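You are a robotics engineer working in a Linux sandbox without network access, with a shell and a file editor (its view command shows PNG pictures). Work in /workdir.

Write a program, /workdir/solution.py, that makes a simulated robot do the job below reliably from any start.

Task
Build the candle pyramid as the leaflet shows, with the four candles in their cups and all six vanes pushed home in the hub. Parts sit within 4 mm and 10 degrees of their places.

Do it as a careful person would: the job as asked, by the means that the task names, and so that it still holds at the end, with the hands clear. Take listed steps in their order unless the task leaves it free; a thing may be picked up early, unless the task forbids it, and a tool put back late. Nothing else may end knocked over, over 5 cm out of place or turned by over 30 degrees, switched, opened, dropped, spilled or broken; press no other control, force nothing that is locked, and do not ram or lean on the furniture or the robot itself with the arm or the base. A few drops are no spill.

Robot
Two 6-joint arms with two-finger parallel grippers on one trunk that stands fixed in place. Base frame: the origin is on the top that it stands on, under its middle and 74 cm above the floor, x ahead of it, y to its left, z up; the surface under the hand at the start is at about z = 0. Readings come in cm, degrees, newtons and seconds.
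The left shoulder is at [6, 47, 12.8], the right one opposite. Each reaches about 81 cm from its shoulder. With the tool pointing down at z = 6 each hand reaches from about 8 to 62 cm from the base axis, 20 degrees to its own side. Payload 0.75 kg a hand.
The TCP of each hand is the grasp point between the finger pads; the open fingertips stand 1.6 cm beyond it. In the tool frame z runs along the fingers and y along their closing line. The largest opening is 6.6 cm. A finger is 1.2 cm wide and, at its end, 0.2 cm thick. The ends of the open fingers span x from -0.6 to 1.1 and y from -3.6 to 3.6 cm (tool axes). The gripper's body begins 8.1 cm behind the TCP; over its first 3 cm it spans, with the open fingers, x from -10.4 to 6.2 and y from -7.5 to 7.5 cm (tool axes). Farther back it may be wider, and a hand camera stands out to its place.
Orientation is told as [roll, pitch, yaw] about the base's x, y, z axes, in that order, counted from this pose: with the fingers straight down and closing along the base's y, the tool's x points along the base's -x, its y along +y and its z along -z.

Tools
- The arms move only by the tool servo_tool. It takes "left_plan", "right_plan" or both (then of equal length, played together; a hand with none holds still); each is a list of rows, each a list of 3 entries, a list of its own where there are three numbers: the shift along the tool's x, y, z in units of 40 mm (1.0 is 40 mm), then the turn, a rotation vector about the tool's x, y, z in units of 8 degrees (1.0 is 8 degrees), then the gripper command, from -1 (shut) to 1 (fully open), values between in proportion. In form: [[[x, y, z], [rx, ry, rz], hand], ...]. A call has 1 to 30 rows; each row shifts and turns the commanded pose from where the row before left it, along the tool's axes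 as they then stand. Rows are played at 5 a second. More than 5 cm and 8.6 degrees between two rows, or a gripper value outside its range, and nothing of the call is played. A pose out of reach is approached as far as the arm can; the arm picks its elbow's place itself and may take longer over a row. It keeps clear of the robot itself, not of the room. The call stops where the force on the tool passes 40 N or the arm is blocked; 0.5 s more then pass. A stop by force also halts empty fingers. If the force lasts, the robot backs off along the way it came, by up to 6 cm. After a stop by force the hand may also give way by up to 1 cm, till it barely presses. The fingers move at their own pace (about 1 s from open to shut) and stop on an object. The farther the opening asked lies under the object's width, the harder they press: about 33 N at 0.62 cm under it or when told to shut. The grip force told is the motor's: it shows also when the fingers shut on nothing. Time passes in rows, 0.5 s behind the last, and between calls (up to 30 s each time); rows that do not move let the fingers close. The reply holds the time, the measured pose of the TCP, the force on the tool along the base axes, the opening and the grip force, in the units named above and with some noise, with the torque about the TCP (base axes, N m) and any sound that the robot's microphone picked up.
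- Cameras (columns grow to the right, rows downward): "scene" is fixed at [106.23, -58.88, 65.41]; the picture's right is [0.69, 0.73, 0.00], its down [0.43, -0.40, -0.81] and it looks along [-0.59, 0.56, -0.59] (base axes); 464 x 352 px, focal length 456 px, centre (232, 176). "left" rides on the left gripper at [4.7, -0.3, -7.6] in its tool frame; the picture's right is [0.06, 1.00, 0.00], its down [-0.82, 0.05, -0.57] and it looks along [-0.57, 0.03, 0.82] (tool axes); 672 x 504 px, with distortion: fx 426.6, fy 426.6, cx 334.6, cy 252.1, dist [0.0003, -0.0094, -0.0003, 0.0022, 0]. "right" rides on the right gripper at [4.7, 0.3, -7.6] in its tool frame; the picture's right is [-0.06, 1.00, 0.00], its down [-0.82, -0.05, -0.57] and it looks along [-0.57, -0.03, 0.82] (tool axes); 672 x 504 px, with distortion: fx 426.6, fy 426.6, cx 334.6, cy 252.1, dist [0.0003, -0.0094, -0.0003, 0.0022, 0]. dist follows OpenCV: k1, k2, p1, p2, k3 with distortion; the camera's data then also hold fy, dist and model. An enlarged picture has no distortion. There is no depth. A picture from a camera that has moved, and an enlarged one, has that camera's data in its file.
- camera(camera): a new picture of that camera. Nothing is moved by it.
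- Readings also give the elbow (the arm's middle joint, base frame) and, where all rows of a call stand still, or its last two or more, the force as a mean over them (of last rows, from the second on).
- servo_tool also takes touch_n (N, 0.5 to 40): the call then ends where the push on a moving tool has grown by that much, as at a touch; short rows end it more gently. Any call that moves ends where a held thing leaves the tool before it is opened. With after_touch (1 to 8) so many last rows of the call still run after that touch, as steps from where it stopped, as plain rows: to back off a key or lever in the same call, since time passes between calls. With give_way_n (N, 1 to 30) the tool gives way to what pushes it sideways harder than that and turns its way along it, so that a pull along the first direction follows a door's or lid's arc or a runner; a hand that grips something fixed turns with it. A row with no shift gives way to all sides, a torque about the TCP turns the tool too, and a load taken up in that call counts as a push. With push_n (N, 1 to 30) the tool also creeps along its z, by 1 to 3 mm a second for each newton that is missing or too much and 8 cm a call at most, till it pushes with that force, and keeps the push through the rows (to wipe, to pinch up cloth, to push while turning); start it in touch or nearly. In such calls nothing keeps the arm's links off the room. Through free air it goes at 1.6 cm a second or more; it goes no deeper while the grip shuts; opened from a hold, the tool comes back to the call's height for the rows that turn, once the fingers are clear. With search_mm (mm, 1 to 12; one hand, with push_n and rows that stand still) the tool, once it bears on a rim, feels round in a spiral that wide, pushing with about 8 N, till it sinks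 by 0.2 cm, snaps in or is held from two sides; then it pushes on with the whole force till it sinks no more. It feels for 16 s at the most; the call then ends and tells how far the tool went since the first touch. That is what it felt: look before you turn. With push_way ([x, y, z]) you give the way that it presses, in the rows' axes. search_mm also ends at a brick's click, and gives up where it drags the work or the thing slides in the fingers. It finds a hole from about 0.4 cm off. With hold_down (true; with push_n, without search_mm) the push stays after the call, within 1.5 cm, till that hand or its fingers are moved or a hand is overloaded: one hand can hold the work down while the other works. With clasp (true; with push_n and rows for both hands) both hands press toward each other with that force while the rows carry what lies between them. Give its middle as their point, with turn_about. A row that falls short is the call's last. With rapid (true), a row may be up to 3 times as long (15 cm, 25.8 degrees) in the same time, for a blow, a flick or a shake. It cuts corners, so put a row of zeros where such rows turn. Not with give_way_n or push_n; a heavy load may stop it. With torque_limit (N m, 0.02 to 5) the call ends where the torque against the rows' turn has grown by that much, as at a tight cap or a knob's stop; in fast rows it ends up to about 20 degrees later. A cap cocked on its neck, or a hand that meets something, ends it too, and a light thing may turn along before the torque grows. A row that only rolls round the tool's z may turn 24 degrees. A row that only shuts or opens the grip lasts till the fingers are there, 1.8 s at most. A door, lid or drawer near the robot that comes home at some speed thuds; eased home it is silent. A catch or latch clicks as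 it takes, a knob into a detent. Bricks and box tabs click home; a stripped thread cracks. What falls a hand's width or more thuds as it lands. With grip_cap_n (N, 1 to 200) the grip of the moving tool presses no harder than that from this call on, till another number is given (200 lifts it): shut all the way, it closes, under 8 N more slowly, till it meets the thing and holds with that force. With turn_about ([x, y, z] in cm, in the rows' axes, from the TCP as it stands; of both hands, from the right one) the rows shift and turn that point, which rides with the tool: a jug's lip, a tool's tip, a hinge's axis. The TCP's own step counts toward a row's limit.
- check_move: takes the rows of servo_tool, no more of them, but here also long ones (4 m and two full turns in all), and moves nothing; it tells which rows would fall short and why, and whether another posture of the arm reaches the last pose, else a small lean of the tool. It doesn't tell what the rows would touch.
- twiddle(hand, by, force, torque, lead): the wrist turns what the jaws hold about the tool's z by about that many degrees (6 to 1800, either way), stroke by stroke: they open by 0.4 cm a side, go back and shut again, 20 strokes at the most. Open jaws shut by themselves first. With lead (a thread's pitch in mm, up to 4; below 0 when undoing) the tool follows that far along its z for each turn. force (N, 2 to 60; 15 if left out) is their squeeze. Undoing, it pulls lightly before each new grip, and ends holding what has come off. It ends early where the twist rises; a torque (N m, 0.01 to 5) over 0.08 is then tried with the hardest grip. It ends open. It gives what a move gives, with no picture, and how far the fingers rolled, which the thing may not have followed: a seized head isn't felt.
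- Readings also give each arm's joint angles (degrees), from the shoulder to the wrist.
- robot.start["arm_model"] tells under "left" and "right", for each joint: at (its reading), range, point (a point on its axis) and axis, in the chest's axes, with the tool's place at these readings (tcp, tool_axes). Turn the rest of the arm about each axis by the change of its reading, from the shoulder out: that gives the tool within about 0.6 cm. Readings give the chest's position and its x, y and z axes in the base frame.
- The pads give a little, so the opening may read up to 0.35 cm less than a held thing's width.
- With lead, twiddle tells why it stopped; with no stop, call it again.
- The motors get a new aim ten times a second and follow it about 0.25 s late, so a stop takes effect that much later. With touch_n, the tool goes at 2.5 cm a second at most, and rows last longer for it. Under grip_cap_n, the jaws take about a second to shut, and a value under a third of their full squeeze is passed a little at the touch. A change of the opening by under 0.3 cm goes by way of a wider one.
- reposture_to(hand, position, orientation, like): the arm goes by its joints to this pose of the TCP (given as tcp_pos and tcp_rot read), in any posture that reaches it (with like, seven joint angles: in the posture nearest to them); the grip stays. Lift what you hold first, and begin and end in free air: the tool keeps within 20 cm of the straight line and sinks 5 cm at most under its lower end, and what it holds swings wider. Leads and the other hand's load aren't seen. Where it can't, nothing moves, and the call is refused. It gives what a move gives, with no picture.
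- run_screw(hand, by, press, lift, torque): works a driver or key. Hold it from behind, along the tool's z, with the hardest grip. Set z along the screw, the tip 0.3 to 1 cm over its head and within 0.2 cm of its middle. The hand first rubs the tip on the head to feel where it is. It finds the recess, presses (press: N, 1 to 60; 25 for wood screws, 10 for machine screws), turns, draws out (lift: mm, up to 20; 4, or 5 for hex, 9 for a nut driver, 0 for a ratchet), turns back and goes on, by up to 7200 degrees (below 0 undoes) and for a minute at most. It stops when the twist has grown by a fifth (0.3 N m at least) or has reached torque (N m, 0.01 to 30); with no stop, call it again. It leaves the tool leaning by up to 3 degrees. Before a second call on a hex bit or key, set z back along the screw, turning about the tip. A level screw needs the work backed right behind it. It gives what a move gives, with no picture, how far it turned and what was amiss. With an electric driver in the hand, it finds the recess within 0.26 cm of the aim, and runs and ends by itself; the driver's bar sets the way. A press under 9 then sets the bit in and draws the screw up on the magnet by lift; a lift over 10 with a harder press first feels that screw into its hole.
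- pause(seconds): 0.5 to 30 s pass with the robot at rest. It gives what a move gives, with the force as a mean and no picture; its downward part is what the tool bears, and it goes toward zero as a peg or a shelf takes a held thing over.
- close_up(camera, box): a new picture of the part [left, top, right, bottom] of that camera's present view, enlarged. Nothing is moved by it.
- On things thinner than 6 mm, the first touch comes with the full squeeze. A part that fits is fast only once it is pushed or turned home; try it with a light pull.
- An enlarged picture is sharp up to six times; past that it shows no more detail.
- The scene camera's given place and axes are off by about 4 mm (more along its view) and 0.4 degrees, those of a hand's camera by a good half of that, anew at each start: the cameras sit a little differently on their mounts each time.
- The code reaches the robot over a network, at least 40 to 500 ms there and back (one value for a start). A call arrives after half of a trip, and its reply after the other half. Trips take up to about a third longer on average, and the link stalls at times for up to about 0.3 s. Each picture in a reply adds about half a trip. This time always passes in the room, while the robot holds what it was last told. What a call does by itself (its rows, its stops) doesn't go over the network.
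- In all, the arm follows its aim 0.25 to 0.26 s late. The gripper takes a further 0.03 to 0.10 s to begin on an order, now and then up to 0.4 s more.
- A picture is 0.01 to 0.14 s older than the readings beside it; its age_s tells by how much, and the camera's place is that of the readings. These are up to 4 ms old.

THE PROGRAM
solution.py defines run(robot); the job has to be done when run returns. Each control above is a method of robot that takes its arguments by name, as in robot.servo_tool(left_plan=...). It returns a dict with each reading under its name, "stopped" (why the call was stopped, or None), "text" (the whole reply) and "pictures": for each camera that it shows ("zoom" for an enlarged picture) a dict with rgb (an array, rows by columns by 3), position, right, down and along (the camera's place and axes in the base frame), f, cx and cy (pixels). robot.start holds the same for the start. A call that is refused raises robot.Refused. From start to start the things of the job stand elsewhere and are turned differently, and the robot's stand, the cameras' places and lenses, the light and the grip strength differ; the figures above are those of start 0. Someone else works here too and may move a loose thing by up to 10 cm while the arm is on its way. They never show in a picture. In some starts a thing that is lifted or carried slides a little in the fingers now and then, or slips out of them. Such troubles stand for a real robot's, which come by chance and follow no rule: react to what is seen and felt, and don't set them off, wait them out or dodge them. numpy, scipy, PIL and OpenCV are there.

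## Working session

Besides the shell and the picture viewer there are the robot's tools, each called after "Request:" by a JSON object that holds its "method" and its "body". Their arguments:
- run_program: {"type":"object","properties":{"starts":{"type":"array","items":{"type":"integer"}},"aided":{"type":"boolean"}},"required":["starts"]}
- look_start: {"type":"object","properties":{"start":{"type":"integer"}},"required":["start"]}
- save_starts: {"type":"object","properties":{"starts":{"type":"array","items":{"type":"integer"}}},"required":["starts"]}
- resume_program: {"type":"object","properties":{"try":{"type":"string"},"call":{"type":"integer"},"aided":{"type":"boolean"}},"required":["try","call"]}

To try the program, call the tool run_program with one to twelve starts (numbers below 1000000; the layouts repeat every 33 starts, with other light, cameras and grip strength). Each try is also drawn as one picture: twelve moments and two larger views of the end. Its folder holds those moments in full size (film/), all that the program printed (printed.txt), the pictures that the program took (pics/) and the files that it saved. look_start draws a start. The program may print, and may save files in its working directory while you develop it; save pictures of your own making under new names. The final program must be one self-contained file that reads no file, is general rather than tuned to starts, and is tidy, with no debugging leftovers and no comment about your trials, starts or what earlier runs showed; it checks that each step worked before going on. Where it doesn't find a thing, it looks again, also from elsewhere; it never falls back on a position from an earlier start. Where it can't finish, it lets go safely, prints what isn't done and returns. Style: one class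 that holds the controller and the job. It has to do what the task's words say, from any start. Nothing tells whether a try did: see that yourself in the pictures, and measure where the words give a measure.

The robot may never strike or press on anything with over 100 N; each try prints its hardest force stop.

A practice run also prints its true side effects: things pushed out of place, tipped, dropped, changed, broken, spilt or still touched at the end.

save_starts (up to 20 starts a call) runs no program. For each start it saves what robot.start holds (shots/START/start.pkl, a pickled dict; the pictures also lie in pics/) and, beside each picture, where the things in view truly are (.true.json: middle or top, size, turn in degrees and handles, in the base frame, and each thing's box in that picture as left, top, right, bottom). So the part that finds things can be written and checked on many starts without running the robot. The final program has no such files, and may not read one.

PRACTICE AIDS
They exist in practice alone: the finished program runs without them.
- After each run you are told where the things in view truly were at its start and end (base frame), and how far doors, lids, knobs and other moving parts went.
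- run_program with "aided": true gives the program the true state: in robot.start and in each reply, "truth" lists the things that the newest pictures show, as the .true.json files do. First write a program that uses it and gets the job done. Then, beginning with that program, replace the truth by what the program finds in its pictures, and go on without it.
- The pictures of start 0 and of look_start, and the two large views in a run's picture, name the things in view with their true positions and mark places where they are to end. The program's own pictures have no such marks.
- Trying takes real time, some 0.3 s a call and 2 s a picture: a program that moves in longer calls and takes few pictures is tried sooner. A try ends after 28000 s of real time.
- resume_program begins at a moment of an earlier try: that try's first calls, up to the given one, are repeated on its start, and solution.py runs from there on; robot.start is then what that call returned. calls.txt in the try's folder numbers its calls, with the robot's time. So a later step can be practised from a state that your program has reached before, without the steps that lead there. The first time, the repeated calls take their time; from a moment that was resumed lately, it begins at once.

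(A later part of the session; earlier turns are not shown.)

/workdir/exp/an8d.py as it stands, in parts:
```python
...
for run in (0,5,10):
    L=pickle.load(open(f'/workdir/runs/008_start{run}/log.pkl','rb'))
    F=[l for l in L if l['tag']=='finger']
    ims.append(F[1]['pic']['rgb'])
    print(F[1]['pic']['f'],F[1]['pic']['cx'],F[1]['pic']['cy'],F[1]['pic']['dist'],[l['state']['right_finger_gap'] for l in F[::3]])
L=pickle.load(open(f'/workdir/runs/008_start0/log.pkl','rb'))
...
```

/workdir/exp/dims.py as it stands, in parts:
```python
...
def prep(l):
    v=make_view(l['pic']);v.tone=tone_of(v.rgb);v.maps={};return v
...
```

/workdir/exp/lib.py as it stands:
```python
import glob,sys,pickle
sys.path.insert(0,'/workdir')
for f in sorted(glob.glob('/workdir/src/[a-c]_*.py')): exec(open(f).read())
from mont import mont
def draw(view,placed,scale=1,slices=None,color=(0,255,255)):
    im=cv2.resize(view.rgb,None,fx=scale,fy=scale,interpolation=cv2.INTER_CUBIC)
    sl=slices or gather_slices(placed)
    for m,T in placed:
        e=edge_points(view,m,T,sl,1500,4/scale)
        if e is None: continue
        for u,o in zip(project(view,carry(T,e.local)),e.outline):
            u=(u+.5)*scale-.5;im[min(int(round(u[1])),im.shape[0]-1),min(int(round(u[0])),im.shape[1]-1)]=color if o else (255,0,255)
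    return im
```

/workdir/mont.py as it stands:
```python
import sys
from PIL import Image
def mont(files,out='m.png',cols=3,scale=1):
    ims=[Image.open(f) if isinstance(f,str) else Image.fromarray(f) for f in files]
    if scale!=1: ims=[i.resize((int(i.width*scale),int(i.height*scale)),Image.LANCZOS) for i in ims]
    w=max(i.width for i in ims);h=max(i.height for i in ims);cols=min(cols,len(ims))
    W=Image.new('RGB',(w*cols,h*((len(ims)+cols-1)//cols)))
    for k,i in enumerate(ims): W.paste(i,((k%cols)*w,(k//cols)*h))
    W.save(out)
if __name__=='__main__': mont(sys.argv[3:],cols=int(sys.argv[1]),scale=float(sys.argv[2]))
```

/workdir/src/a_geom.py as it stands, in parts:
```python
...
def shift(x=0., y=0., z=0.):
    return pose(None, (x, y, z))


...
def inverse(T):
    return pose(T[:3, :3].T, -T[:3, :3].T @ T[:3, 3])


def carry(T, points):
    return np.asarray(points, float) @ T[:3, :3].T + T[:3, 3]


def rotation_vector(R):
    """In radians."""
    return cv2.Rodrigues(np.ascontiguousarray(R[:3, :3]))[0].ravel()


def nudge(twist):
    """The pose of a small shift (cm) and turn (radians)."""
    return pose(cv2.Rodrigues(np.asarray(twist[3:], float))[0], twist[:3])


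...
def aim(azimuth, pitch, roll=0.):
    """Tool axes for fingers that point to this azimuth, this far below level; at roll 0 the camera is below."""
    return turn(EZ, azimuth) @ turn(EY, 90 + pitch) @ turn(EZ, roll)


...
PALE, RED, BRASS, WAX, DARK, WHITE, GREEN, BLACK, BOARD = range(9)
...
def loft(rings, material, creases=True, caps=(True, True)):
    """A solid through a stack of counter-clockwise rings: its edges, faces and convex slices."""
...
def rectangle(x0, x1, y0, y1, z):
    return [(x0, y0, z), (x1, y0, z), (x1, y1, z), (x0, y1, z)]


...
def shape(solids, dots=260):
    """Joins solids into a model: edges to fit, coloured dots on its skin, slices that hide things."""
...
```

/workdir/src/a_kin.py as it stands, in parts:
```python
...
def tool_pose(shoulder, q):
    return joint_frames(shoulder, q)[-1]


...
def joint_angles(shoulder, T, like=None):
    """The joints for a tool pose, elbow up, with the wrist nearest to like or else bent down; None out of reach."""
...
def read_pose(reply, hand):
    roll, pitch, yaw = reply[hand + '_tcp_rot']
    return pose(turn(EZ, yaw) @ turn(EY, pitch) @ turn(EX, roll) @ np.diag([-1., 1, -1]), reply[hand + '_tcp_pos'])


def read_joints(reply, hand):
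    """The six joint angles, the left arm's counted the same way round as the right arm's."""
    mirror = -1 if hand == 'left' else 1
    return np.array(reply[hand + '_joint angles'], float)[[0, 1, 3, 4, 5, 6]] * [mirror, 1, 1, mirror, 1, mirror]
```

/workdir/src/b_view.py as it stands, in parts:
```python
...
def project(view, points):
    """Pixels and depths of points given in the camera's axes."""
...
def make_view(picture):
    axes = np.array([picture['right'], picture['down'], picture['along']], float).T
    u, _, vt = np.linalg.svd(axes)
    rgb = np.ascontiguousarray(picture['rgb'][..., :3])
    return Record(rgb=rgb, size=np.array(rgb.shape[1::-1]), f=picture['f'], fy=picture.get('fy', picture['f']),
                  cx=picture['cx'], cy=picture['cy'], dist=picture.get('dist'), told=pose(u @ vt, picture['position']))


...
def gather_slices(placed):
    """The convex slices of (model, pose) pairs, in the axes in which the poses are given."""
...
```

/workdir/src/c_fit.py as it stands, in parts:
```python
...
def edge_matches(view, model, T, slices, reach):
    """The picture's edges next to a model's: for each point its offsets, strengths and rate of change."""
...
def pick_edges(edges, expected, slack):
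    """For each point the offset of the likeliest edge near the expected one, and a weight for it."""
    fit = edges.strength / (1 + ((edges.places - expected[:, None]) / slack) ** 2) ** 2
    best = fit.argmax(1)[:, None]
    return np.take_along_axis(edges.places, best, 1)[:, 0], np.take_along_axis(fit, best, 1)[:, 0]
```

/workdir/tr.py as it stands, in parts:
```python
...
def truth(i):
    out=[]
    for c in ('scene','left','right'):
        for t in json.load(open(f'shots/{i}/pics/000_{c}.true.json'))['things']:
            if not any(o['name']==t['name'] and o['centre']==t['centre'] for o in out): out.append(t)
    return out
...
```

Request:
{"method": "run_program", "body": {"starts": [100,101,104,107,113,123,125,129], "aided": true}}

```text
start 100: the program ran to its end; ended at 23 s after 27 calls; force stops 0; side effects: none; picture: runs/009_start100/film.png
truly, at the start (base frame, cm): pyramid foot middle [51.7, 5.3, 2.9], turned 6.0 degrees; tree turntable middle [59.1, -11.5, 3.8], turned 90.0 degrees; turned post middle [53.6, -27.0, 2.2], turned 78.0 degrees; turned post middle [58.6, -27.0, 2.2], turned 78.0 degrees; pyramid yoke middle [70.5, -15.4, 1.2], turned -88.0 degrees; brass shaft middle [47.6, -22.5, 2.6], turned 180.0 degrees; small beeswax candle middle [40.6, -31.4, 4.3], turned 90.0 degrees; small beeswax candle middle [40.6, -26.6, 4.3], turned 90.0 degrees; small beeswax candle middle [40.6, -21.8, 4.3], turned 90.0 degrees; small beeswax candle middle [40.6, -17.0, 4.3], turned 90.0 degrees; vane hub middle [31.7, -28.3, 3.0], turned -61.0 degrees; pyramid vane middle [45.0, 18.1, 2.1], turned 90.0 degrees; pyramid vane middle [45.0, 24.3, 2.1], turned 90.0 degrees; pyramid vane middle [45.0, 30.5, 2.1],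 turned 90.0 degrees; pyramid vane middle [45.0, 36.7, 2.1], turned 90.0 degrees; pyramid vane middle [59.0, 24.2, 2.1], turned 90.0 degrees
truly, at the end (base frame, cm): pyramid foot middle [51.7, 5.3, 2.9], turned 6.0 degrees; tree turntable middle [59.1, -11.5, 3.8], turned 90.0 degrees; turned post middle [53.6, -27.0, 2.2], turned 78.0 degrees; turned post middle [58.6, -27.0, 2.2], turned 78.0 degrees; pyramid yoke middle [70.5, -15.4, 1.2], turned -88.0 degrees; brass shaft middle [47.6, -22.5, 2.6], turned 180.0 degrees; small beeswax candle middle [40.6, -31.4, 4.3], turned 90.0 degrees; small beeswax candle middle [40.6, -26.6, 4.3], turned 90.0 degrees; small beeswax candle middle [40.6, -21.8, 4.3], turned 90.0 degrees; small beeswax candle middle [40.6, -17.0, 4.3], turned 90.0 degrees; vane hub middle [31.7, -28.3, 3.0], turned -61.0 degrees; pyramid vane middle [45.0, 18.1, 2.1], turned 90.0 degrees; pyramid vane middle [45.0, 24.3, 2.1], turned 90.0 degrees; pyramid vane middle [45.0, 30.5, 2.1], turned 90.0 degrees; pyramid vane middle [45.0, 36.7, 2.1], turned 90.0 degrees; pyramid vane middle [59.0, 24.2, 2.1], turned 90.0 degrees
unreachable None

start 101: the program ran to its end; ended at 33 s after 27 calls; force stops 0; side effects: none; picture: runs/009_start101/film.png
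truly, at the start (base frame, cm): pyramid foot middle [50.5, 7.4, 2.9], turned 175.0 degrees; tree turntable middle [66.0, -12.1, 3.8], turned 108.0 degrees; turned post middle [59.0, -25.5, 2.2], turned 16.0 degrees; turned post middle [64.0, -25.4, 2.2], turned 16.0 degrees; pyramid yoke middle [67.3, 6.1, 2.0], turned 90.0 degrees; brass shaft middle [53.0, -21.0, 2.6], turned -180.0 degrees; small beeswax candle middle [46.0, -30.0, 4.3], turned 90.0 degrees; small beeswax candle middle [46.0, -25.2, 4.3], turned 90.0 degrees; small beeswax candle middle [46.0, -20.4, 4.3], turned 90.0 degrees; small beeswax candle middle [45.9, -15.6, 4.3], turned 90.0 degrees; vane hub middle [37.5, -29.3, 2.4], turned -81.0 degrees; pyramid vane middle [50.0, 19.5, 2.1], turned 90.0 degrees; pyramid vane middle [50.0, 25.7, 2.1], turned 90.0 degrees; pyramid vane middle [49.9, 31.9, 2.1], turned 90.0 degrees; pyramid vane middle [49.9, 38.1, 2.1], turned 90.0 degrees; pyramid vane middle [64.0, 25.8, 2.1], turned 90.0 degrees
truly, at the end (base frame, cm): pyramid foot middle [50.5, 7.4, 2.9], turned 175.0 degrees; tree turntable middle [66.0, -12.1, 3.8], turned 108.0 degrees; turned post middle [59.0, -25.5, 2.2], turned 16.0 degrees; turned post middle [64.0, -25.4, 2.2], turned 16.0 degrees; pyramid yoke middle [67.3, 6.1, 2.0], turned 90.0 degrees; brass shaft middle [53.0, -21.0, 2.6], turned -180.0 degrees; small beeswax candle middle [46.0, -30.0, 4.3], turned 90.0 degrees; small beeswax candle middle [46.0, -25.2, 4.3], turned 90.0 degrees; small beeswax candle middle [46.0, -20.4, 4.3], turned 90.0 degrees; small beeswax candle middle [45.9, -15.6, 4.3], turned 90.0 degrees; vane hub middle [37.5, -29.3, 2.4], turned -81.0 degrees; pyramid vane middle [50.0, 19.5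, 2.1], turned 90.0 degrees; pyramid vane middle [50.0, 25.7, 2.1], turned 90.0 degrees; pyramid vane middle [49.9, 31.9, 2.1], turned 90.0 degrees; pyramid vane middle [49.9, 38.1, 2.1], turned 90.0 degrees; pyramid vane middle [64.0, 25.8, 2.1], turned 90.0 degrees

start 104: the program ran to its end; ended at 26 s after 26 calls; force stops 0; side effects: none; picture: runs/009_start104/film.png
truly, at the start (base frame, cm): pyramid foot middle [49.0, 5.0, 2.9], turned 90.0 degrees; tree turntable middle [66.9, -13.7, 3.8], turned -178.0 degrees; turned post middle [54.0, -26.5, 2.2], turned 31.0 degrees; turned post middle [59.0, -26.5, 2.2], turned 31.0 degrees; pyramid yoke middle [69.6, 21.7, 1.5], turned 85.0 degrees; brass shaft middle [48.0, -22.0, 2.6], turned 180.0 degrees; small beeswax candle middle [41.0, -31.0, 4.3], turned 90.0 degrees; small beeswax candle middle [41.0, -26.2, 4.3], turned 90.0 degrees; small beeswax candle middle [41.0, -21.4, 4.3], turned 90.0 degrees; small beeswax candle middle [41.0, -16.6, 4.3], turned 90.0 degrees; vane hub middle [41.5, -9.5, 4.4], turned 90.0 degrees; pyramid vane middle [45.2, 18.5, 2.1], turned 90.0 degrees; pyramid vane middle [45.2, 24.7, 2.1], turned 90.0 degrees; pyramid vane middle [45.2, 30.9, 2.1], turned 90.0 degrees; pyramid vane middle [45.2, 37.1, 2.1], turned 90.0 degrees; pyramid vane middle [59.2, 24.7, 2.1], turned 90.0 degrees
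truly, at the end (base frame, cm): pyramid foot middle [49.0, 5.0, 2.9], turned 90.0 degrees; tree turntable middle [66.9, -13.7, 3.8], turned -178.0 degrees; turned post middle [54.0, -26.5, 2.2], turned 31.0 degrees; turned post middle [59.0, -26.5, 2.2], turned 31.0 degrees; pyramid yoke middle [69.6, 21.7, 1.5], turned 85.0 degrees; brass shaft middle [48.0, -22.0, 2.6], turned 180.0 degrees; small beeswax candle middle [41.0, -31.0, 4.3], turned 90.0 degrees; small beeswax candle middle [41.0, -26.2, 4.3], turned 90.0 degrees; small beeswax candle middle [41.0, -21.4, 4.3], turned 90.0 degrees; small beeswax candle middle [41.0, -16.6, 4.3], turned 90.0 degrees; vane hub middle [41.5, -9.5, 4.4], turned 90.0 degrees; pyramid vane middle [45.2, 18.5, 2.1], turned 90.0 degrees; pyramid vane middle [45.2, 24.7, 2.1], turned 90.0 degrees; pyramid vane middle [45.2, 30.9, 2.1], turned 90.0 degrees; pyramid vane middle [45.2, 37.1, 2.1], turned 90.0 degrees; pyramid vane middle [59.2, 24.7, 2.1], turned 90.0 degrees
unreachable None

start 107: the program ran to its end; ended at 28 s after 25 calls; force stops 0; side effects: none; picture: runs/009_start107/film.png
truly, at the start (base frame, cm): pyramid foot middle [44.1, -7.7, 2.9], turned 90.0 degrees; tree turntable middle [58.8, -17.7, 3.8], turned 89.0 degrees; turned post middle [53.0, -33.1, 2.2], turned 24.0 degrees; turned post middle [58.0, -33.2, 2.2], turned 24.0 degrees; pyramid yoke middle [65.8, -3.9, 2.0], turned 79.0 degrees; brass shaft middle [47.1, -28.5, 2.6], turned 179.0 degrees; small beeswax candle middle [39.9, -37.4, 4.3], turned 89.0 degrees; small beeswax candle middle [40.0, -32.6, 4.3], turned 89.0 degrees; small beeswax candle middle [40.1, -27.8, 4.3], turned 89.0 degrees; small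 beeswax candle middle [40.2, -23.0, 4.3], turned 89.0 degrees; vane hub middle [70.1, -27.1, 2.9], turned 98.0 degrees; pyramid vane middle [45.1, 12.0, 2.1], turned 89.0 degrees; pyramid vane middle [45.2, 18.2, 2.1], turned 89.0 degrees; pyramid vane middle [45.3, 24.4, 2.1], turned 89.0 degrees; pyramid vane middle [45.4, 30.6, 2.1], turned 89.0 degrees; pyramid vane middle [59.2, 18.0, 2.1], turned 89.0 degrees
truly, at the end (base frame, cm): pyramid foot middle [44.1, -7.7, 2.9], turned 90.0 degrees; tree turntable middle [58.8, -17.7, 3.8], turned 89.0 degrees; turned post middle [53.0, -33.1, 2.2], turned 24.0 degrees; turned post middle [58.0, -33.2, 2.2], turned 24.0 degrees; pyramid yoke middle [65.8, -3.9, 2.0], turned 79.0 degrees; brass shaft middle [47.1, -28.5, 2.6], turned 179.0 degrees; small beeswax candle middle [39.9, -37.4, 4.3], turned 89.0 degrees; small beeswax candle middle [40.0, -32.6, 4.3], turned 89.0 degrees; small beeswax candle middle [40.1, -27.8, 4.3], turned 89.0 degrees; small beeswax candle middle [40.2, -23.0, 4.3], turned 89.0 degrees; vane hub middle [70.1, -27.1, 2.9], turned 98.0 degrees; pyramid vane middle [45.1, 12.0, 2.1], turned 89.0 degrees; pyramid vane middle [45.2, 18.2, 2.1], turned 89.0 degrees; pyramid vane middle [45.3, 24.4, 2.1], turned 89.0 degrees; pyramid vane middle [45.4, 30.6, 2.1], turned 89.0 degrees; pyramid vane middle [59.2, 18.0, 2.1], turned 89.0 degrees
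unreachable None

start 113: the program ran to its end; ended at 26 s after 28 calls; force stops 0; side effects: none; picture: runs/009_start113/film.png
truly, at the start (base frame, cm): pyramid foot middle [49.6, 4.4, 2.9], turned 91.0 degrees; tree turntable middle [67.5, -22.2, 3.8], turned -178.0 degrees; turned post middle [54.9, -27.1, 2.2], turned 62.0 degrees; turned post middle [59.9, -27.0, 2.2], turned 62.0 degrees; pyramid yoke middle [65.0, -11.3, 2.0], turned -27.0 degrees; brass shaft middle [48.9, -22.6, 2.6], turned -179.0 degrees; small beeswax candle middle [42.0, -31.7, 4.3], turned 91.0 degrees; small beeswax candle middle [41.9, -26.9, 4.3], turned 91.0 degrees; small beeswax candle middle [41.9, -22.1, 4.3], turned 91.0 degrees; small beeswax candle middle [41.8, -17.3, 4.3], turned 91.0 degrees; vane hub middle [33.5, -23.6, 2.4], turned -84.0 degrees; pyramid vane middle [45.7, 17.9, 2.1], turned 91.0 degrees; pyramid vane middle [45.6, 24.1, 2.1], turned 91.0 degrees; pyramid vane middle [45.6, 30.3, 2.1], turned 91.0 degrees; pyramid vane middle [45.5, 36.5, 2.1], turned 91.0 degrees; pyramid vane middle [59.6, 24.2, 2.1], turned 91.0 degrees
truly, at the end (base frame, cm): pyramid foot middle [49.6, 4.4, 2.9], turned 91.0 degrees; tree turntable middle [67.5, -22.2, 3.8], turned -178.0 degrees; turned post middle [54.9, -27.1, 2.2], turned 62.0 degrees; turned post middle [59.9, -27.0, 2.2], turned 62.0 degrees; pyramid yoke middle [65.0, -11.3, 2.0], turned -27.0 degrees; brass shaft middle [48.9, -22.6, 2.6], turned -179.0 degrees; small beeswax candle middle [42.0, -31.7, 4.3], turned 91.0 degrees; small beeswax candle middle [41.9, -26.9, 4.3], turned 91.0 degrees; small beeswax candle middle [41.9, -22.1, 4.3], turned 91.0 degrees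; small beeswax candle middle [41.8, -17.3, 4.3], turned 91.0 degrees; vane hub middle [33.5, -23.6, 2.4], turned -84.0 degrees; pyramid vane middle [45.7, 17.9, 2.1], turned 91.0 degrees; pyramid vane middle [45.6, 24.1, 2.1], turned 91.0 degrees; pyramid vane middle [45.6, 30.3, 2.1], turned 91.0 degrees; pyramid vane middle [45.5, 36.5, 2.1], turned 91.0 degrees; pyramid vane middle [59.6, 24.2, 2.1], turned 91.0 degrees

start 123: the program ran to its end; ended at 32 s after 27 calls; force stops 0; side effects: none; picture: runs/009_start123/film.png
truly, at the start (base frame, cm): pyramid foot middle [57.2, 4.1, 2.9], turned -3.0 degrees; tree turntable middle [59.1, -11.9, 3.8], turned 89.0 degrees; turned post middle [53.4, -27.4, 2.2], turned 162.0 degrees; turned post middle [58.4, -27.4, 2.2], turned 162.0 degrees; pyramid yoke middle [70.8, 12.8, 0.6], turned 89.0 degrees; brass shaft middle [47.5, -22.8, 2.6], turned 179.0 degrees; small beeswax candle middle [40.3, -31.7, 4.3], turned 89.0 degrees; small beeswax candle middle [40.4, -26.9, 4.3], turned 89.0 degrees; small beeswax candle middle [40.4, -22.1, 4.3], turned 89.0 degrees; small beeswax candle middle [40.5, -17.3, 4.3], turned 89.0 degrees; vane hub middle [66.1, -22.0, 4.4], turned -115.0 degrees; pyramid vane middle [45.2, 17.8, 2.1], turned 89.0 degrees; pyramid vane middle [45.2, 24.0, 2.1], turned 89.0 degrees; pyramid vane middle [45.3, 30.2, 2.1], turned 89.0 degrees; pyramid vane middle [45.4, 36.4, 2.1], turned 89.0 degrees; pyramid vane middle [59.2, 23.8, 2.1], turned 89.0 degrees
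truly, at the end (base frame, cm): pyramid foot middle [57.2, 4.1, 2.9], turned -3.0 degrees; tree turntable middle [59.1, -11.9, 3.8], turned 89.0 degrees; turned post middle [53.4, -27.4, 2.2], turned 162.0 degrees; turned post middle [58.4, -27.4, 2.2], turned 162.0 degrees; pyramid yoke middle [70.8, 12.8, 0.6], turned 89.0 degrees; brass shaft middle [47.5, -22.8, 2.6], turned 179.0 degrees; small beeswax candle middle [40.3, -31.7, 4.3], turned 89.0 degrees; small beeswax candle middle [40.4, -26.9, 4.3], turned 89.0 degrees; small beeswax candle middle [40.4, -22.1, 4.3], turned 89.0 degrees; small beeswax candle middle [40.5, -17.3, 4.3], turned 89.0 degrees; vane hub middle [66.1, -22.0, 4.4], turned -115.0 degrees; pyramid vane middle [45.2, 17.8, 2.1], turned 89.0 degrees; pyramid vane middle [45.2, 24.0, 2.1], turned 89.0 degrees; pyramid vane middle [45.3, 30.2, 2.1], turned 89.0 degrees; pyramid vane middle [45.4, 36.4, 2.1], turned 89.0 degrees; pyramid vane middle [59.2, 23.8, 2.1], turned 89.0 degrees

start 125: the program ran to its end; ended at 28 s after 26 calls; force stops 0; side effects: none; picture: runs/009_start125/film.png
truly, at the start (base frame, cm): pyramid foot middle [42.8, 6.0, 2.9], turned -2.0 degrees; tree turntable middle [34.8, -31.4, 3.5], turned -177.0 degrees; turned post middle [54.4, -25.1, 2.2], turned 16.0 degrees; turned post middle [59.4, -25.1, 2.2], turned 16.0 degrees; pyramid yoke middle [62.3, 6.5, 2.0], turned 91.0 degrees; brass shaft middle [48.4, -20.8, 2.6], turned -179.0 degrees; small beeswax candle middle [41.5, -29.9, 4.3], turned 91.0 degrees; small beeswax candle middle [41.4, -25.1, 4.3], turned 91.0 degrees; small beeswax candle middle [41.4, -20.3, 4.3], turned 91.0 degrees; small beeswax candle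 middle [41.3, -15.5, 4.3], turned 91.0 degrees; vane hub middle [61.0, -8.1, 4.4], turned -111.0 degrees; pyramid vane middle [44.8, 19.7, 2.1], turned 91.0 degrees; pyramid vane middle [44.7, 25.9, 2.1], turned 91.0 degrees; pyramid vane middle [44.6, 32.1, 2.1], turned 91.0 degrees; pyramid vane middle [44.4, 38.3, 2.1], turned 91.0 degrees; pyramid vane middle [58.7, 26.1, 2.1], turned 91.0 degrees
truly, at the end (base frame, cm): pyramid foot middle [42.8, 6.0, 2.9], turned -2.0 degrees; tree turntable middle [34.8, -31.4, 3.5], turned -177.0 degrees; turned post middle [54.4, -25.1, 2.2], turned 16.0 degrees; turned post middle [59.4, -25.1, 2.2], turned 16.0 degrees; pyramid yoke middle [62.3, 6.5, 2.0], turned 91.0 degrees; brass shaft middle [48.4, -20.8, 2.6], turned -179.0 degrees; small beeswax candle middle [41.5, -29.9, 4.3], turned 91.0 degrees; small beeswax candle middle [41.4, -25.1, 4.3], turned 91.0 degrees; small beeswax candle middle [41.4, -20.3, 4.3], turned 91.0 degrees; small beeswax candle middle [41.3, -15.5, 4.3], turned 91.0 degrees; vane hub middle [61.0, -8.1, 4.4], turned -111.0 degrees; pyramid vane middle [44.8, 19.7, 2.1], turned 91.0 degrees; pyramid vane middle [44.7, 25.9, 2.1], turned 91.0 degrees; pyramid vane middle [44.6, 32.1, 2.1], turned 91.0 degrees; pyramid vane middle [44.4, 38.3, 2.1], turned 91.0 degrees; pyramid vane middle [58.7, 26.1, 2.1], turned 91.0 degrees

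start 129: the program ran to its end; ended at 30 s after 27 calls; force stops 0; side effects: none; picture: runs/009_start129/film.png
truly, at the start (base frame, cm): pyramid foot middle [48.4, 5.1, 2.9], turned 90.0 degrees; tree turntable middle [62.4, -10.8, 3.8], turned -164.0 degrees; turned post middle [53.3, -26.4, 2.2], turned 39.0 degrees; turned post middle [58.3, -26.4, 2.2], turned 39.0 degrees; pyramid yoke middle [69.1, 7.6, 1.5], turned 95.0 degrees; brass shaft middle [47.4, -21.9, 2.6], turned 180.0 degrees; small beeswax candle middle [40.3, -30.9, 4.3], turned 90.0 degrees; small beeswax candle middle [40.3, -26.1, 4.3], turned 90.0 degrees; small beeswax candle middle [40.3, -21.3, 4.3], turned 90.0 degrees; small beeswax candle middle [40.3, -16.5, 4.3], turned 90.0 degrees; vane hub middle [31.8, -30.4, 3.0], turned -101.0 degrees; pyramid vane middle [44.7, 18.6, 2.1], turned 90.0 degrees; pyramid vane middle [44.7, 24.8, 2.1], turned 90.0 degrees; pyramid vane middle [44.7, 31.0, 2.1], turned 90.0 degrees; pyramid vane middle [44.8, 37.2, 2.1], turned 90.0 degrees; pyramid vane middle [58.7, 24.8, 2.1], turned 90.0 degrees
truly, at the end (base frame, cm): pyramid foot middle [48.4, 5.1, 2.9], turned 90.0 degrees; tree turntable middle [62.4, -10.8, 3.8], turned -164.0 degrees; turned post middle [53.3, -26.4, 2.2], turned 39.0 degrees; turned post middle [58.3, -26.4, 2.2], turned 39.0 degrees; pyramid yoke middle [69.1, 7.6, 1.5], turned 95.0 degrees; brass shaft middle [47.4, -21.9, 2.6], turned 180.0 degrees; small beeswax candle middle [40.3, -30.9, 4.3], turned 90.0 degrees; small beeswax candle middle [40.3, -26.1, 4.3], turned 90.0 degrees; small beeswax candle middle [40.3, -21.3, 4.3], turned 90.0 degrees; small beeswax candle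 middle [40.3, -16.5, 4.3], turned 90.0 degrees; vane hub middle [31.8, -30.4, 3.0], turned -101.0 degrees; pyramid vane middle [44.7, 18.6, 2.1], turned 90.0 degrees; pyramid vane middle [44.7, 24.8, 2.1], turned 90.0 degrees; pyramid vane middle [44.7, 31.0, 2.1], turned 90.0 degrees; pyramid vane middle [44.8, 37.2, 2.1], turned 90.0 degrees; pyramid vane middle [58.7, 24.8, 2.1], turned 90.0 degrees
```

```bash
cd /workdir/exp; cat > mos.py <<'E'
from lib import *
def mosaic(L):
    full=L[0]['pic'];im=cv2.resize(full['rgb'],None,fx=4,fy=4,interpolation=cv2.INTER_CUBIC)
    for l in L:
        if l['tag'].startswith('tile'):
            i,j=int(l['tag'][4]),int(l['tag'][5]);im[352*j:352*j+352,464*i:464*i+464]=l['pic']['rgb']
    return im
if __name__=='__main__':
    ims=[]
    for r in (100,101,104,107,113,123,125,129):
        L=pickle.load(open(f'../runs/009_start{r}/log.pkl','rb'));ims.append(cv2.resize(mosaic(L),None,fx=.36,fy=.36,interpolation=cv2.INTER_AREA))
        l=L[1];print(r,L[0]['pic']['f'],L[0]['pic']['cx'],L[0]['pic']['cy'],l['tag'],l['pic']['f'],l['pic']['cx'],l['pic']['cy'],np.abs(l['pic']['along']-L[0]['pic']['along']).max())
    mont(ims,'../m.png',3)
E
python3 mos.py
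```

```text
100 412.9 232.0 176.0 tile01 1651.5 928.0 352.0 0.0
101 389.4 232.0 176.0 tile10 1557.5 464.0 704.0 0.0
104 472.3 232.0 176.0 tile02 1889.2 928.0 0.0 0.0
107 387.7 232.0 176.0 tile02 1550.8 928.0 0.0 0.0
113 413.2 232.0 176.0 tile01 1652.6 928.0 352.0 0.0
123 368.2 232.0 176.0 tile02 1472.6 928.0 0.0 0.0
125 373.1 232.0 176.0 tile10 1492.4 464.0 704.0 0.0
129 361.7 232.0 176.0 tile02 1446.7 928.0 0.0 0.0
```

View /workdir/m.png

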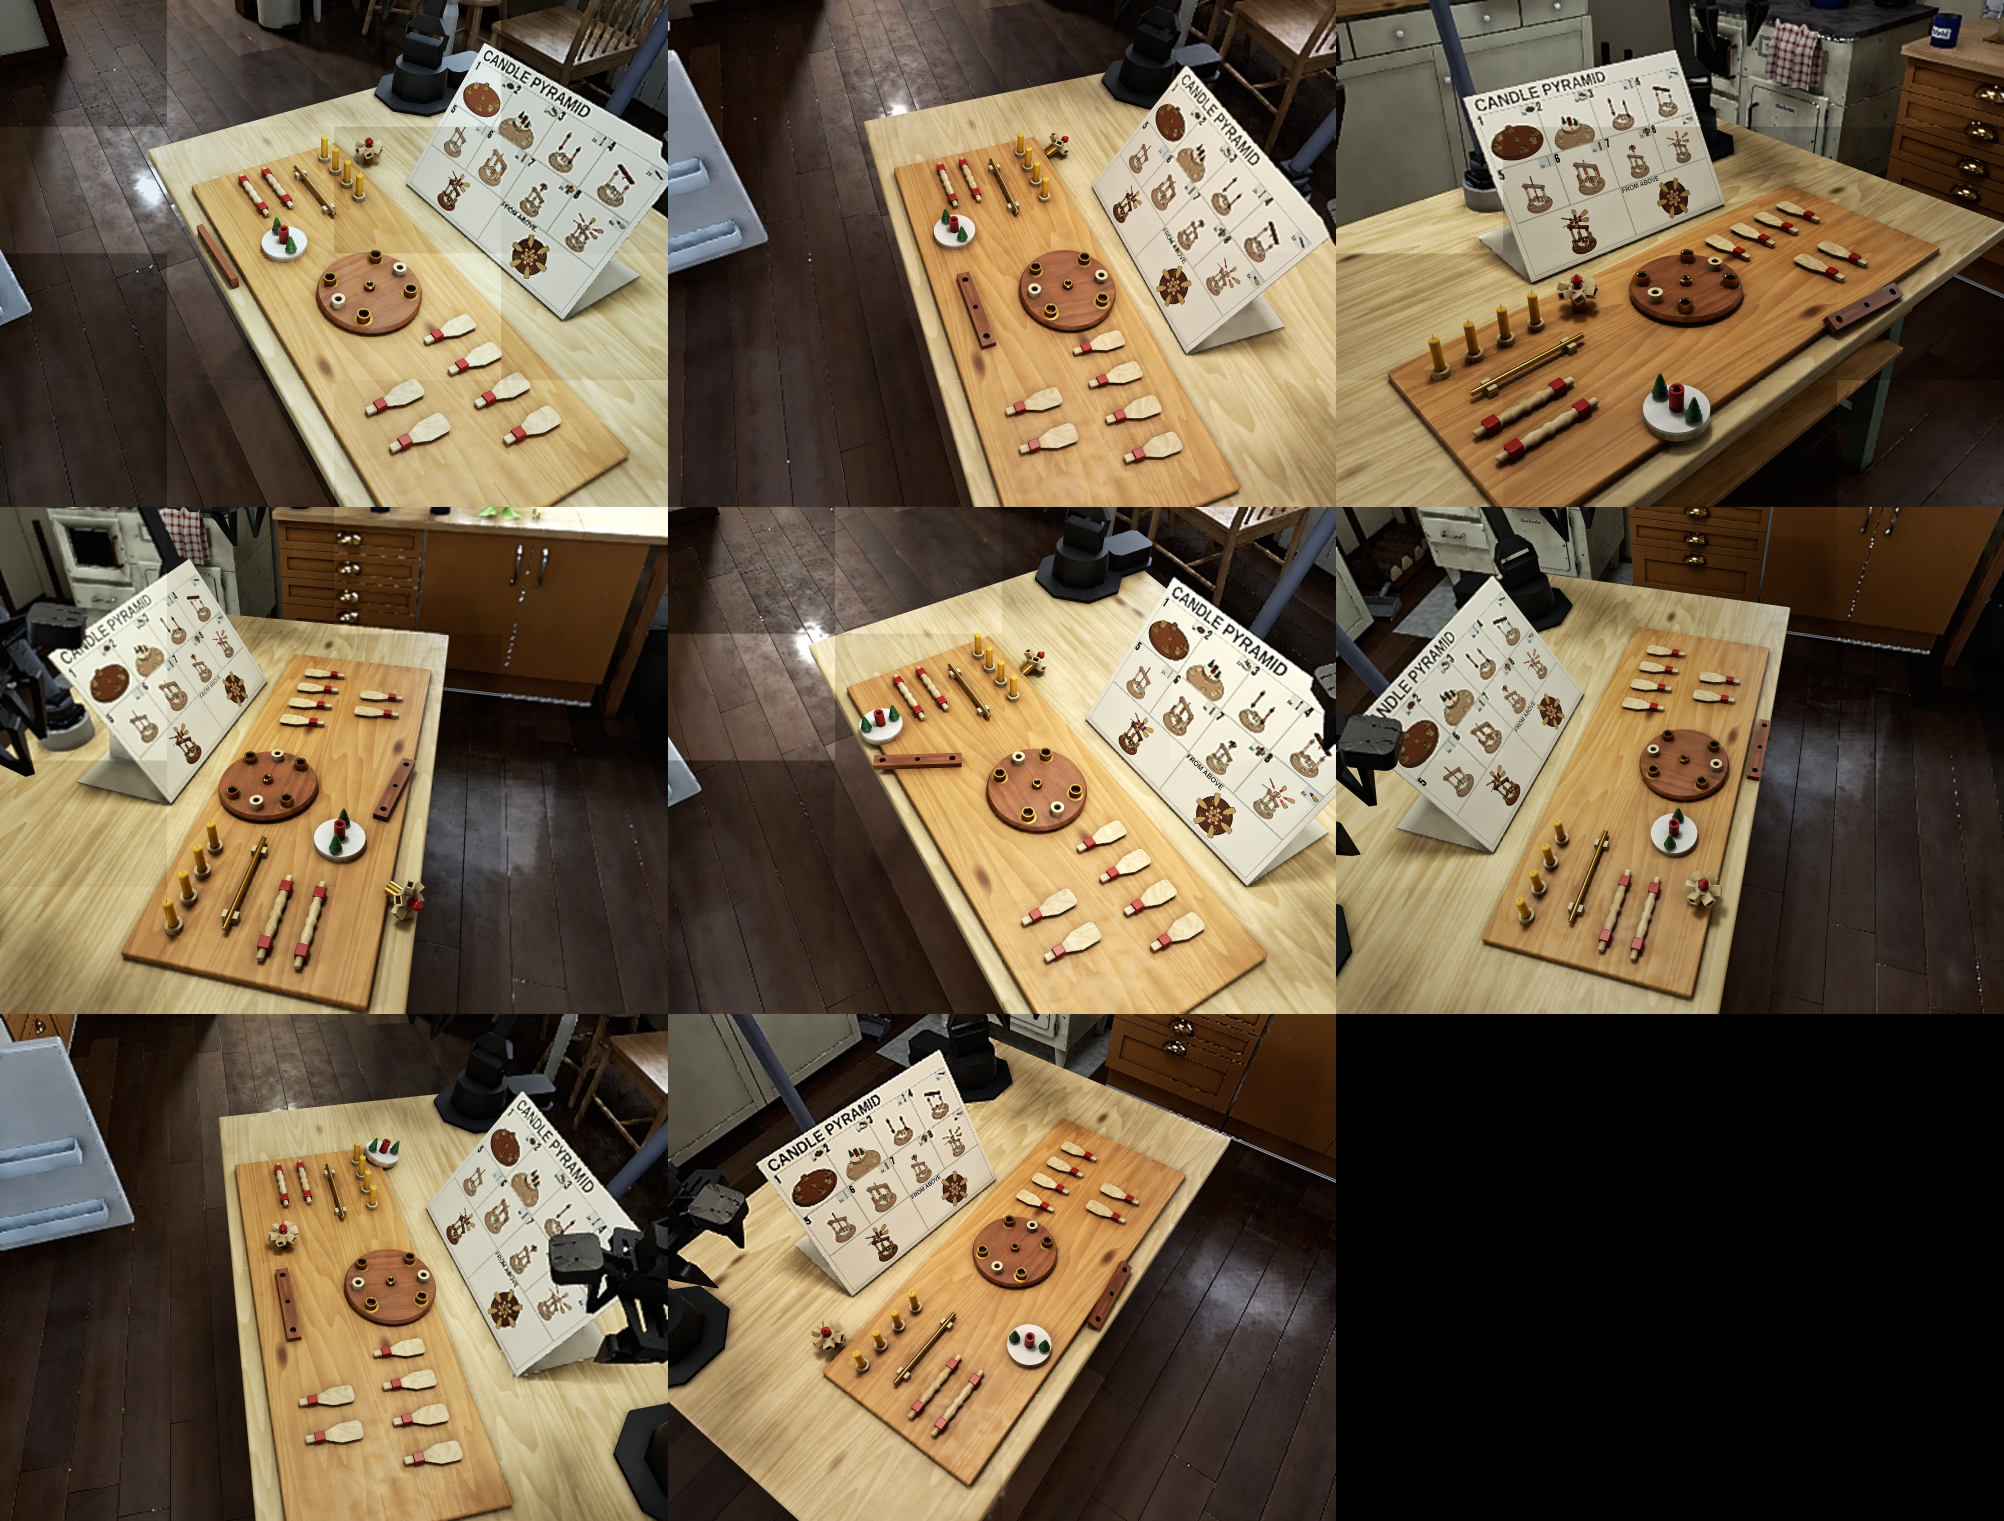

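```bash
cd /workdir/exp
python3 - <<'E'
import sys;sys.path.insert(0,'/workdir')
import os;os.chdir('/workdir')
from tr import truth
print({t['name']:t['size'] for t in truth(0)})
os.chdir('exp')
E
cat > conv.py <<'E'
from dims import *
np.set_printoptions(precision=3,suppress=True,linewidth=200)
# pixel convention: register zoom against full picture of the same camera pose
for run in (0,5,10):
  L=pickle.load(open(f'/workdir/runs/006_start{run}/log.pkl','rb'));n=0
  for a,b in zip(L,L[1:]):
    if a['cam']==b['cam'] and b['pic']['f']>a['pic']['f']*1.5 and np.abs(a['pic']['position']-b['pic']['position']).max()<.02 and n<4:
        n+=1;va,vb=make_view(a['pic']),make_view(b['pic'])
        H,W=vb.rgb.shape[:2];u,v=np.meshgrid(np.arange(W),np.arange(H))
        rays=np.stack([(u+.5-vb.cx)/vb.f,(v+.5-vb.cy)/vb.f,np.ones_like(u)],-1)@vb.told[:3,:3].T@va.told[:3,:3]
        px=(project(va,rays)-.5).astype(np.float32)
        ga=cv2.remap(va.rgb[...,1].astype(np.float32),px,None,cv2.INTER_CUBIC);gb=cv2.GaussianBlur(vb.rgb[...,1].astype(np.float32),(0,0),1.5)
        M=np.eye(2,3,dtype=np.float32);cv2.findTransformECC(gb,ga,M,cv2.MOTION_TRANSLATION)
        print(run,a['cam'],round(vb.f/va.f,2),M[:,2]/(vb.f/va.f))
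E
python3 conv.py
```

```text
{'pyramid foot': [17.3, 17.3, 3.0], 'tree turntable': [8.0, 8.0, 4.8], 'turned post': [1.6, 1.6, 13.7], 'pyramid yoke': [15.6, 2.4, 1.2], 'brass shaft': [0.8, 0.8, 17.0], 'small beeswax candle': [1.4, 1.4, 5.8], 'vane hub': [5.9, 5.9, 6.0], 'pyramid vane': [3.0, 1.4, 9.0]}
0 scene 4.5 [ 0.004 -0.045]
0 scene 2.0 [ 1.956 -3.697]Traceback (most recent call last):
  File "/workdir/exp/conv.py", line 13, in <module>
    M=np.eye(2,3,dtype=np.float32);cv2.findTransformECC(gb,ga,M,cv2.MOTION_TRANSLATION)
                                   ~~~~~~~~~~~~~~~~~~~~^^^^^^^^^^^^^^^^^^^^^^^^^^^^^^^^
cv2.error: OpenCV(4.12.0) /io/opencv/modules/video/src/ecc.cpp:589: error: (-7:Iterations do not converge) The algorithm stopped before its convergence. The correlation is going to be minimized. Images may be uncorrelated or non-overlapped in function 'findTransformECC'
```

```bash
cd /workdir/exp; sed -i "s/and n<4:/and n<4 and a['cam']!='scene':/" conv.py; python3 conv.py 2>&1 | tail -14
```

```text
0 right 2.8 [0.042 0.123]
0 right 2.8 [ 0.213 -0.182]
0 right 2.2 [0.05  0.122]
0 right 2.2 [ 0.091 -0.12 ]
5 right 2.8 [0.114 0.152]
5 right 2.8 [ 0.045 -0.105]
5 right 2.2 [ 0.322 -0.249]
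5 left 1.99 [ 0.042 -0.143]
10 right 2.8 [0.158 0.095]
10 right 2.8 [ 0.059 -0.173]
10 right 2.2 [0.158 0.178]
10 right 2.2 [ 0.12 -0.13]
```

```bash
cd /workdir; sed -i "s/cx=picture\['cx'\], cy=picture\['cy'\], dist=picture.get('dist'), told=/cx=picture['cx'] - .5, cy=picture['cy'] - .5, dist=picture.get('dist'),\n                  told=/" src/b_view.py; cd exp; cat > fing.py <<'E'
from dims import *
import importlib
np.set_printoptions(precision=2,suppress=True,linewidth=200)
SH={'left':np.array([6,47,12.8]),'right':np.array([6,-47,12.8])}
C=pickle.load(open('cal.pkl','rb'));D=np.array([1,1,1,.01745,.01745,.01745])
names='z0 xa0 xb0 s0 t0 z1 xa1 xb1 s1 t1'.split()
p0=np.array([1.6,-.6,.6,0,.2,-4.,-2.8,2.8,.4,2.2])
def finger(p):
    g=Record(**dict(zip(names,p)))
    return shape([loft([rectangle(g.xa1,g.xb1,g.s1,g.t1,g.z1),rectangle(g.xa0,g.xb0,g.s0,g.t0,g.z0)],BLACK,creases=False,caps=(False,True))],20)
def tool(state,h,x):
    T=read_pose(state,h);q=joint_angles(SH[h],T,read_joints(state,h))
    return shift(*SH[h])@nudge(x[:6]*D)@tool_pose((0,0,0),q+x[6:12]),T
# unknowns per run: right 18, left 18, scene 6, foot 6 ; shared: finger 10
sig=np.r_[np.tile(np.r_[.3,.3,.3,.5,.5,.5,1.5,1,1,3,3,4,.15,.15,.45,.2,.2,.2],2),.4,.4,.8,.4,.4,.4,.04,.04,.02,.02,.02,.4]
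def camera(cam,state,told,x):
    if cam=='scene': return told@nudge(x[36:42]*D)
    k=0 if cam=='right' else 18;Tt,T=tool(state,cam,x[k:k+18])
    return Tt@inverse(T)@told@nudge(x[k+12:k+18]*D)
def numjac(f,x,h=1e-3):
    r=f(x);return r,np.array([(f(x+h*e)-r)/h for e in np.eye(len(x))]).T
def footres(O,x):
    r=[]
    for o in O:
        U=inverse(camera(o['cam'],o['state'],o['told'],x))@o['F']@nudge(x[42:]*D);E=U@inverse(o['U'])
        r.append(o['W']@np.r_[E[:3,3],rotation_vector(E)])
    return np.concatenate(r)
X={};LIN={}
for run in (0,5,10):
    O=[o for o in C if o['run']==run and o['tag']!='fine']
    for o in O: o['W']=np.linalg.inv(np.linalg.cholesky(np.linalg.inv(o['H'])*2+np.diag([.02,.02,.04,.0007,.0007,.0007])**2))
    x=np.zeros(48)
    for it in range(3):
        r,J=numjac(lambda x:footres(O,x),x);H=J.T@J+np.diag(sig**-2);x=x-np.linalg.solve(H,J.T@r+x/sig**2)
    X[run]=x;LIN[run]=(x.copy(),H)
V=[]
for run in (0,5,10):
    for l in pickle.load(open(f'/workdir/runs/008_start{run}/log.pkl','rb')):
        if l['tag']=='finger': v=prep(l);V.append((run,l,v))
def placed(run,l,v,x):
    U=inverse(camera(l['cam'],l['state'],v.told,x))@tool(l['state'],'right',x)[0];g=l['state']['right_finger_gap']/2
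    return [U@shift(y=g),U@shift(y=-g)@np.diag([1,-1,1,1])]
def mirrored(p): q=p.copy();q[[3,4,8,9]]=-p[[4,3,9,8]];return q
def models(p,Ts): return [(finger(p),Ts[0]),(finger(mirrored(p)),Ts[1]@np.diag([1,-1,1,1]))]
p=p0.copy();runs=[0,5,10]
for it,(reach,slack) in enumerate([(14,8),(10,5),(8,3),(5,2),(4,1.2),(3,1),(3,1)]):
    N=10+48*3;H=np.zeros((N,N));g=np.zeros(N)
    H[:10,:10]=np.eye(10)/.5**2;H[5,5]=1e6;g[:10]=H[:10,:10]@(p0-p)
    for i,run in enumerate(runs):
        s=slice(10+48*i,58+48*i);H[s,s]=LIN[run][1];g[s]=LIN[run][1]@(LIN[run][0]-X[run])
    for run,l,v in V:
        x=X[run];Ts=placed(run,l,v,x);M=models(p,Ts);sl=gather_slices(M)
        dM=[models(p+1e-3*e,Ts) for e in np.eye(10)];dT=[models(p,placed(run,l,v,x+1e-3*e)) if (k<18 or (l['cam']=='left' and k<36) or (l['cam']=='scene' and 36<=k<42)) else None for k,e in enumerate(np.eye(48))] if it in(0,3) else None
        if dT: v.dT=[None if d is None else [inverse(m[1])@b[1] for m,b in zip(M,d)] for d in dT]
        for f in (0,1):
            m,T=M[f];e=edge_matches(v,m,T,sl,reach)
            if e is None: continue
            def px(m,T):
                en=m.edges[e.edge];return (project(v,carry(T,en[:,0]*e.part+en[:,1]*(1-e.part)))*e.normals).sum(1)
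            b=px(m,T);A=np.zeros((len(b),N));i=runs.index(run)
            for k in range(10): A[:,k]=(px(dM[k][f][0],T)-b)/1e-3
            for k in range(48):
                if v.dT[k]: A[:,10+48*i+k]=(px(m,T@v.dT[k][f])-b)/1e-3
            r,w=pick_edges(e,np.zeros(len(b)),slack);w=w*.15*(e.local[:,2]>-3.5)
            H+=A.T@(A*w[:,None]);g+=A.T@(w*r)
    d=np.linalg.solve(H,g);p+=d[:10]
    for i,run in enumerate(runs): X[run]=X[run]+d[10+48*i:58+48*i]
    print(dict(zip(names,p.round(2).tolist())))
for run in runs: print(X[run][:18],X[run][36:42])
pickle.dump((p,X),open('fing.pkl','wb'))
ims=[draw(v,models(p,placed(run,l,v,X[run]))) for run,l,v in V[:15]]
mont([ims[i] for i in (1,4,7,0,3,12,2,5,11)],'../m.png',3)
E
time python3 fing.py
```

```text
{'z0': 1.68, 'xa0': -0.42, 'xb0': 0.61, 's0': 0.0, 't0': 0.16, 'z1': -4.0, 'xa1': -2.76, 'xb1': 2.75, 's1': 0.43, 't1': 2.33}
{'z0': 1.71, 'xa0': -0.31, 'xb0': 0.62, 's0': -0.0, 't0': 0.15, 'z1': -4.0, 'xa1': -2.73, 'xb1': 2.71, 's1': 0.45, 't1': 2.39}
{'z0': 1.71, 'xa0': -0.22, 'xb0': 0.63, 's0': -0.01, 't0': 0.16, 'z1': -4.0, 'xa1': -2.74, 'xb1': 2.7, 's1': 0.46, 't1': 2.41}
{'z0': 1.71, 'xa0': -0.16, 'xb0': 0.64, 's0': -0.02, 't0': 0.17, 'z1': -4.0, 'xa1': -2.75, 'xb1': 2.69, 's1': 0.47, 't1': 2.42}
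{'z0': 1.7, 'xa0': -0.14, 'xb0': 0.64, 's0': -0.02, 't0': 0.18, 'z1': -4.0, 'xa1': -2.75, 'xb1': 2.68, 's1': 0.47, 't1': 2.42}
{'z0': 1.7, 'xa0': -0.13, 'xb0': 0.64, 's0': -0.02, 't0': 0.18, 'z1': -4.0, 'xa1': -2.76, 'xb1': 2.68, 's1': 0.47, 't1': 2.43}
{'z0': 1.7, 'xa0': -0.11, 'xb0': 0.65, 's0': -0.02, 't0': 0.19, 'z1': -4.0, 'xa1': -2.76, 'xb1': 2.67, 's1': 0.47, 't1': 2.43}
[ 0.48  0.17  0.12 -0.11  0.49  0.01  0.13 -0.38 -0.1  -1.13  2.26  1.88  0.01  0.08  0.29 -0.25  0.1  -0.13] [-0.14  0.02 -0.49  0.17  0.19  0.05]
[-0.06 -0.1   0.03  0.22  0.14 -0.09 -0.83  0.02 -0.41  2.53  0.71  1.2  -0.05 -0.03 -0.35 -0.04  0.07 -0.  ] [-0.13  0.07  0.14 -0.16 -0.11  0.35]
[-0.23 -0.04 -0.15 -0.03  0.28  0.16  1.4  -0.13 -0.58 -3.62 -1.16  6.22  0.18 -0.11  0.95  0.08 -0.   -0.13] [-0.14  0.3   0.05 -0.39 -0.54 -0.12]
real	0m23.014s
user	0m35.455s
sys	0m0.411s
```

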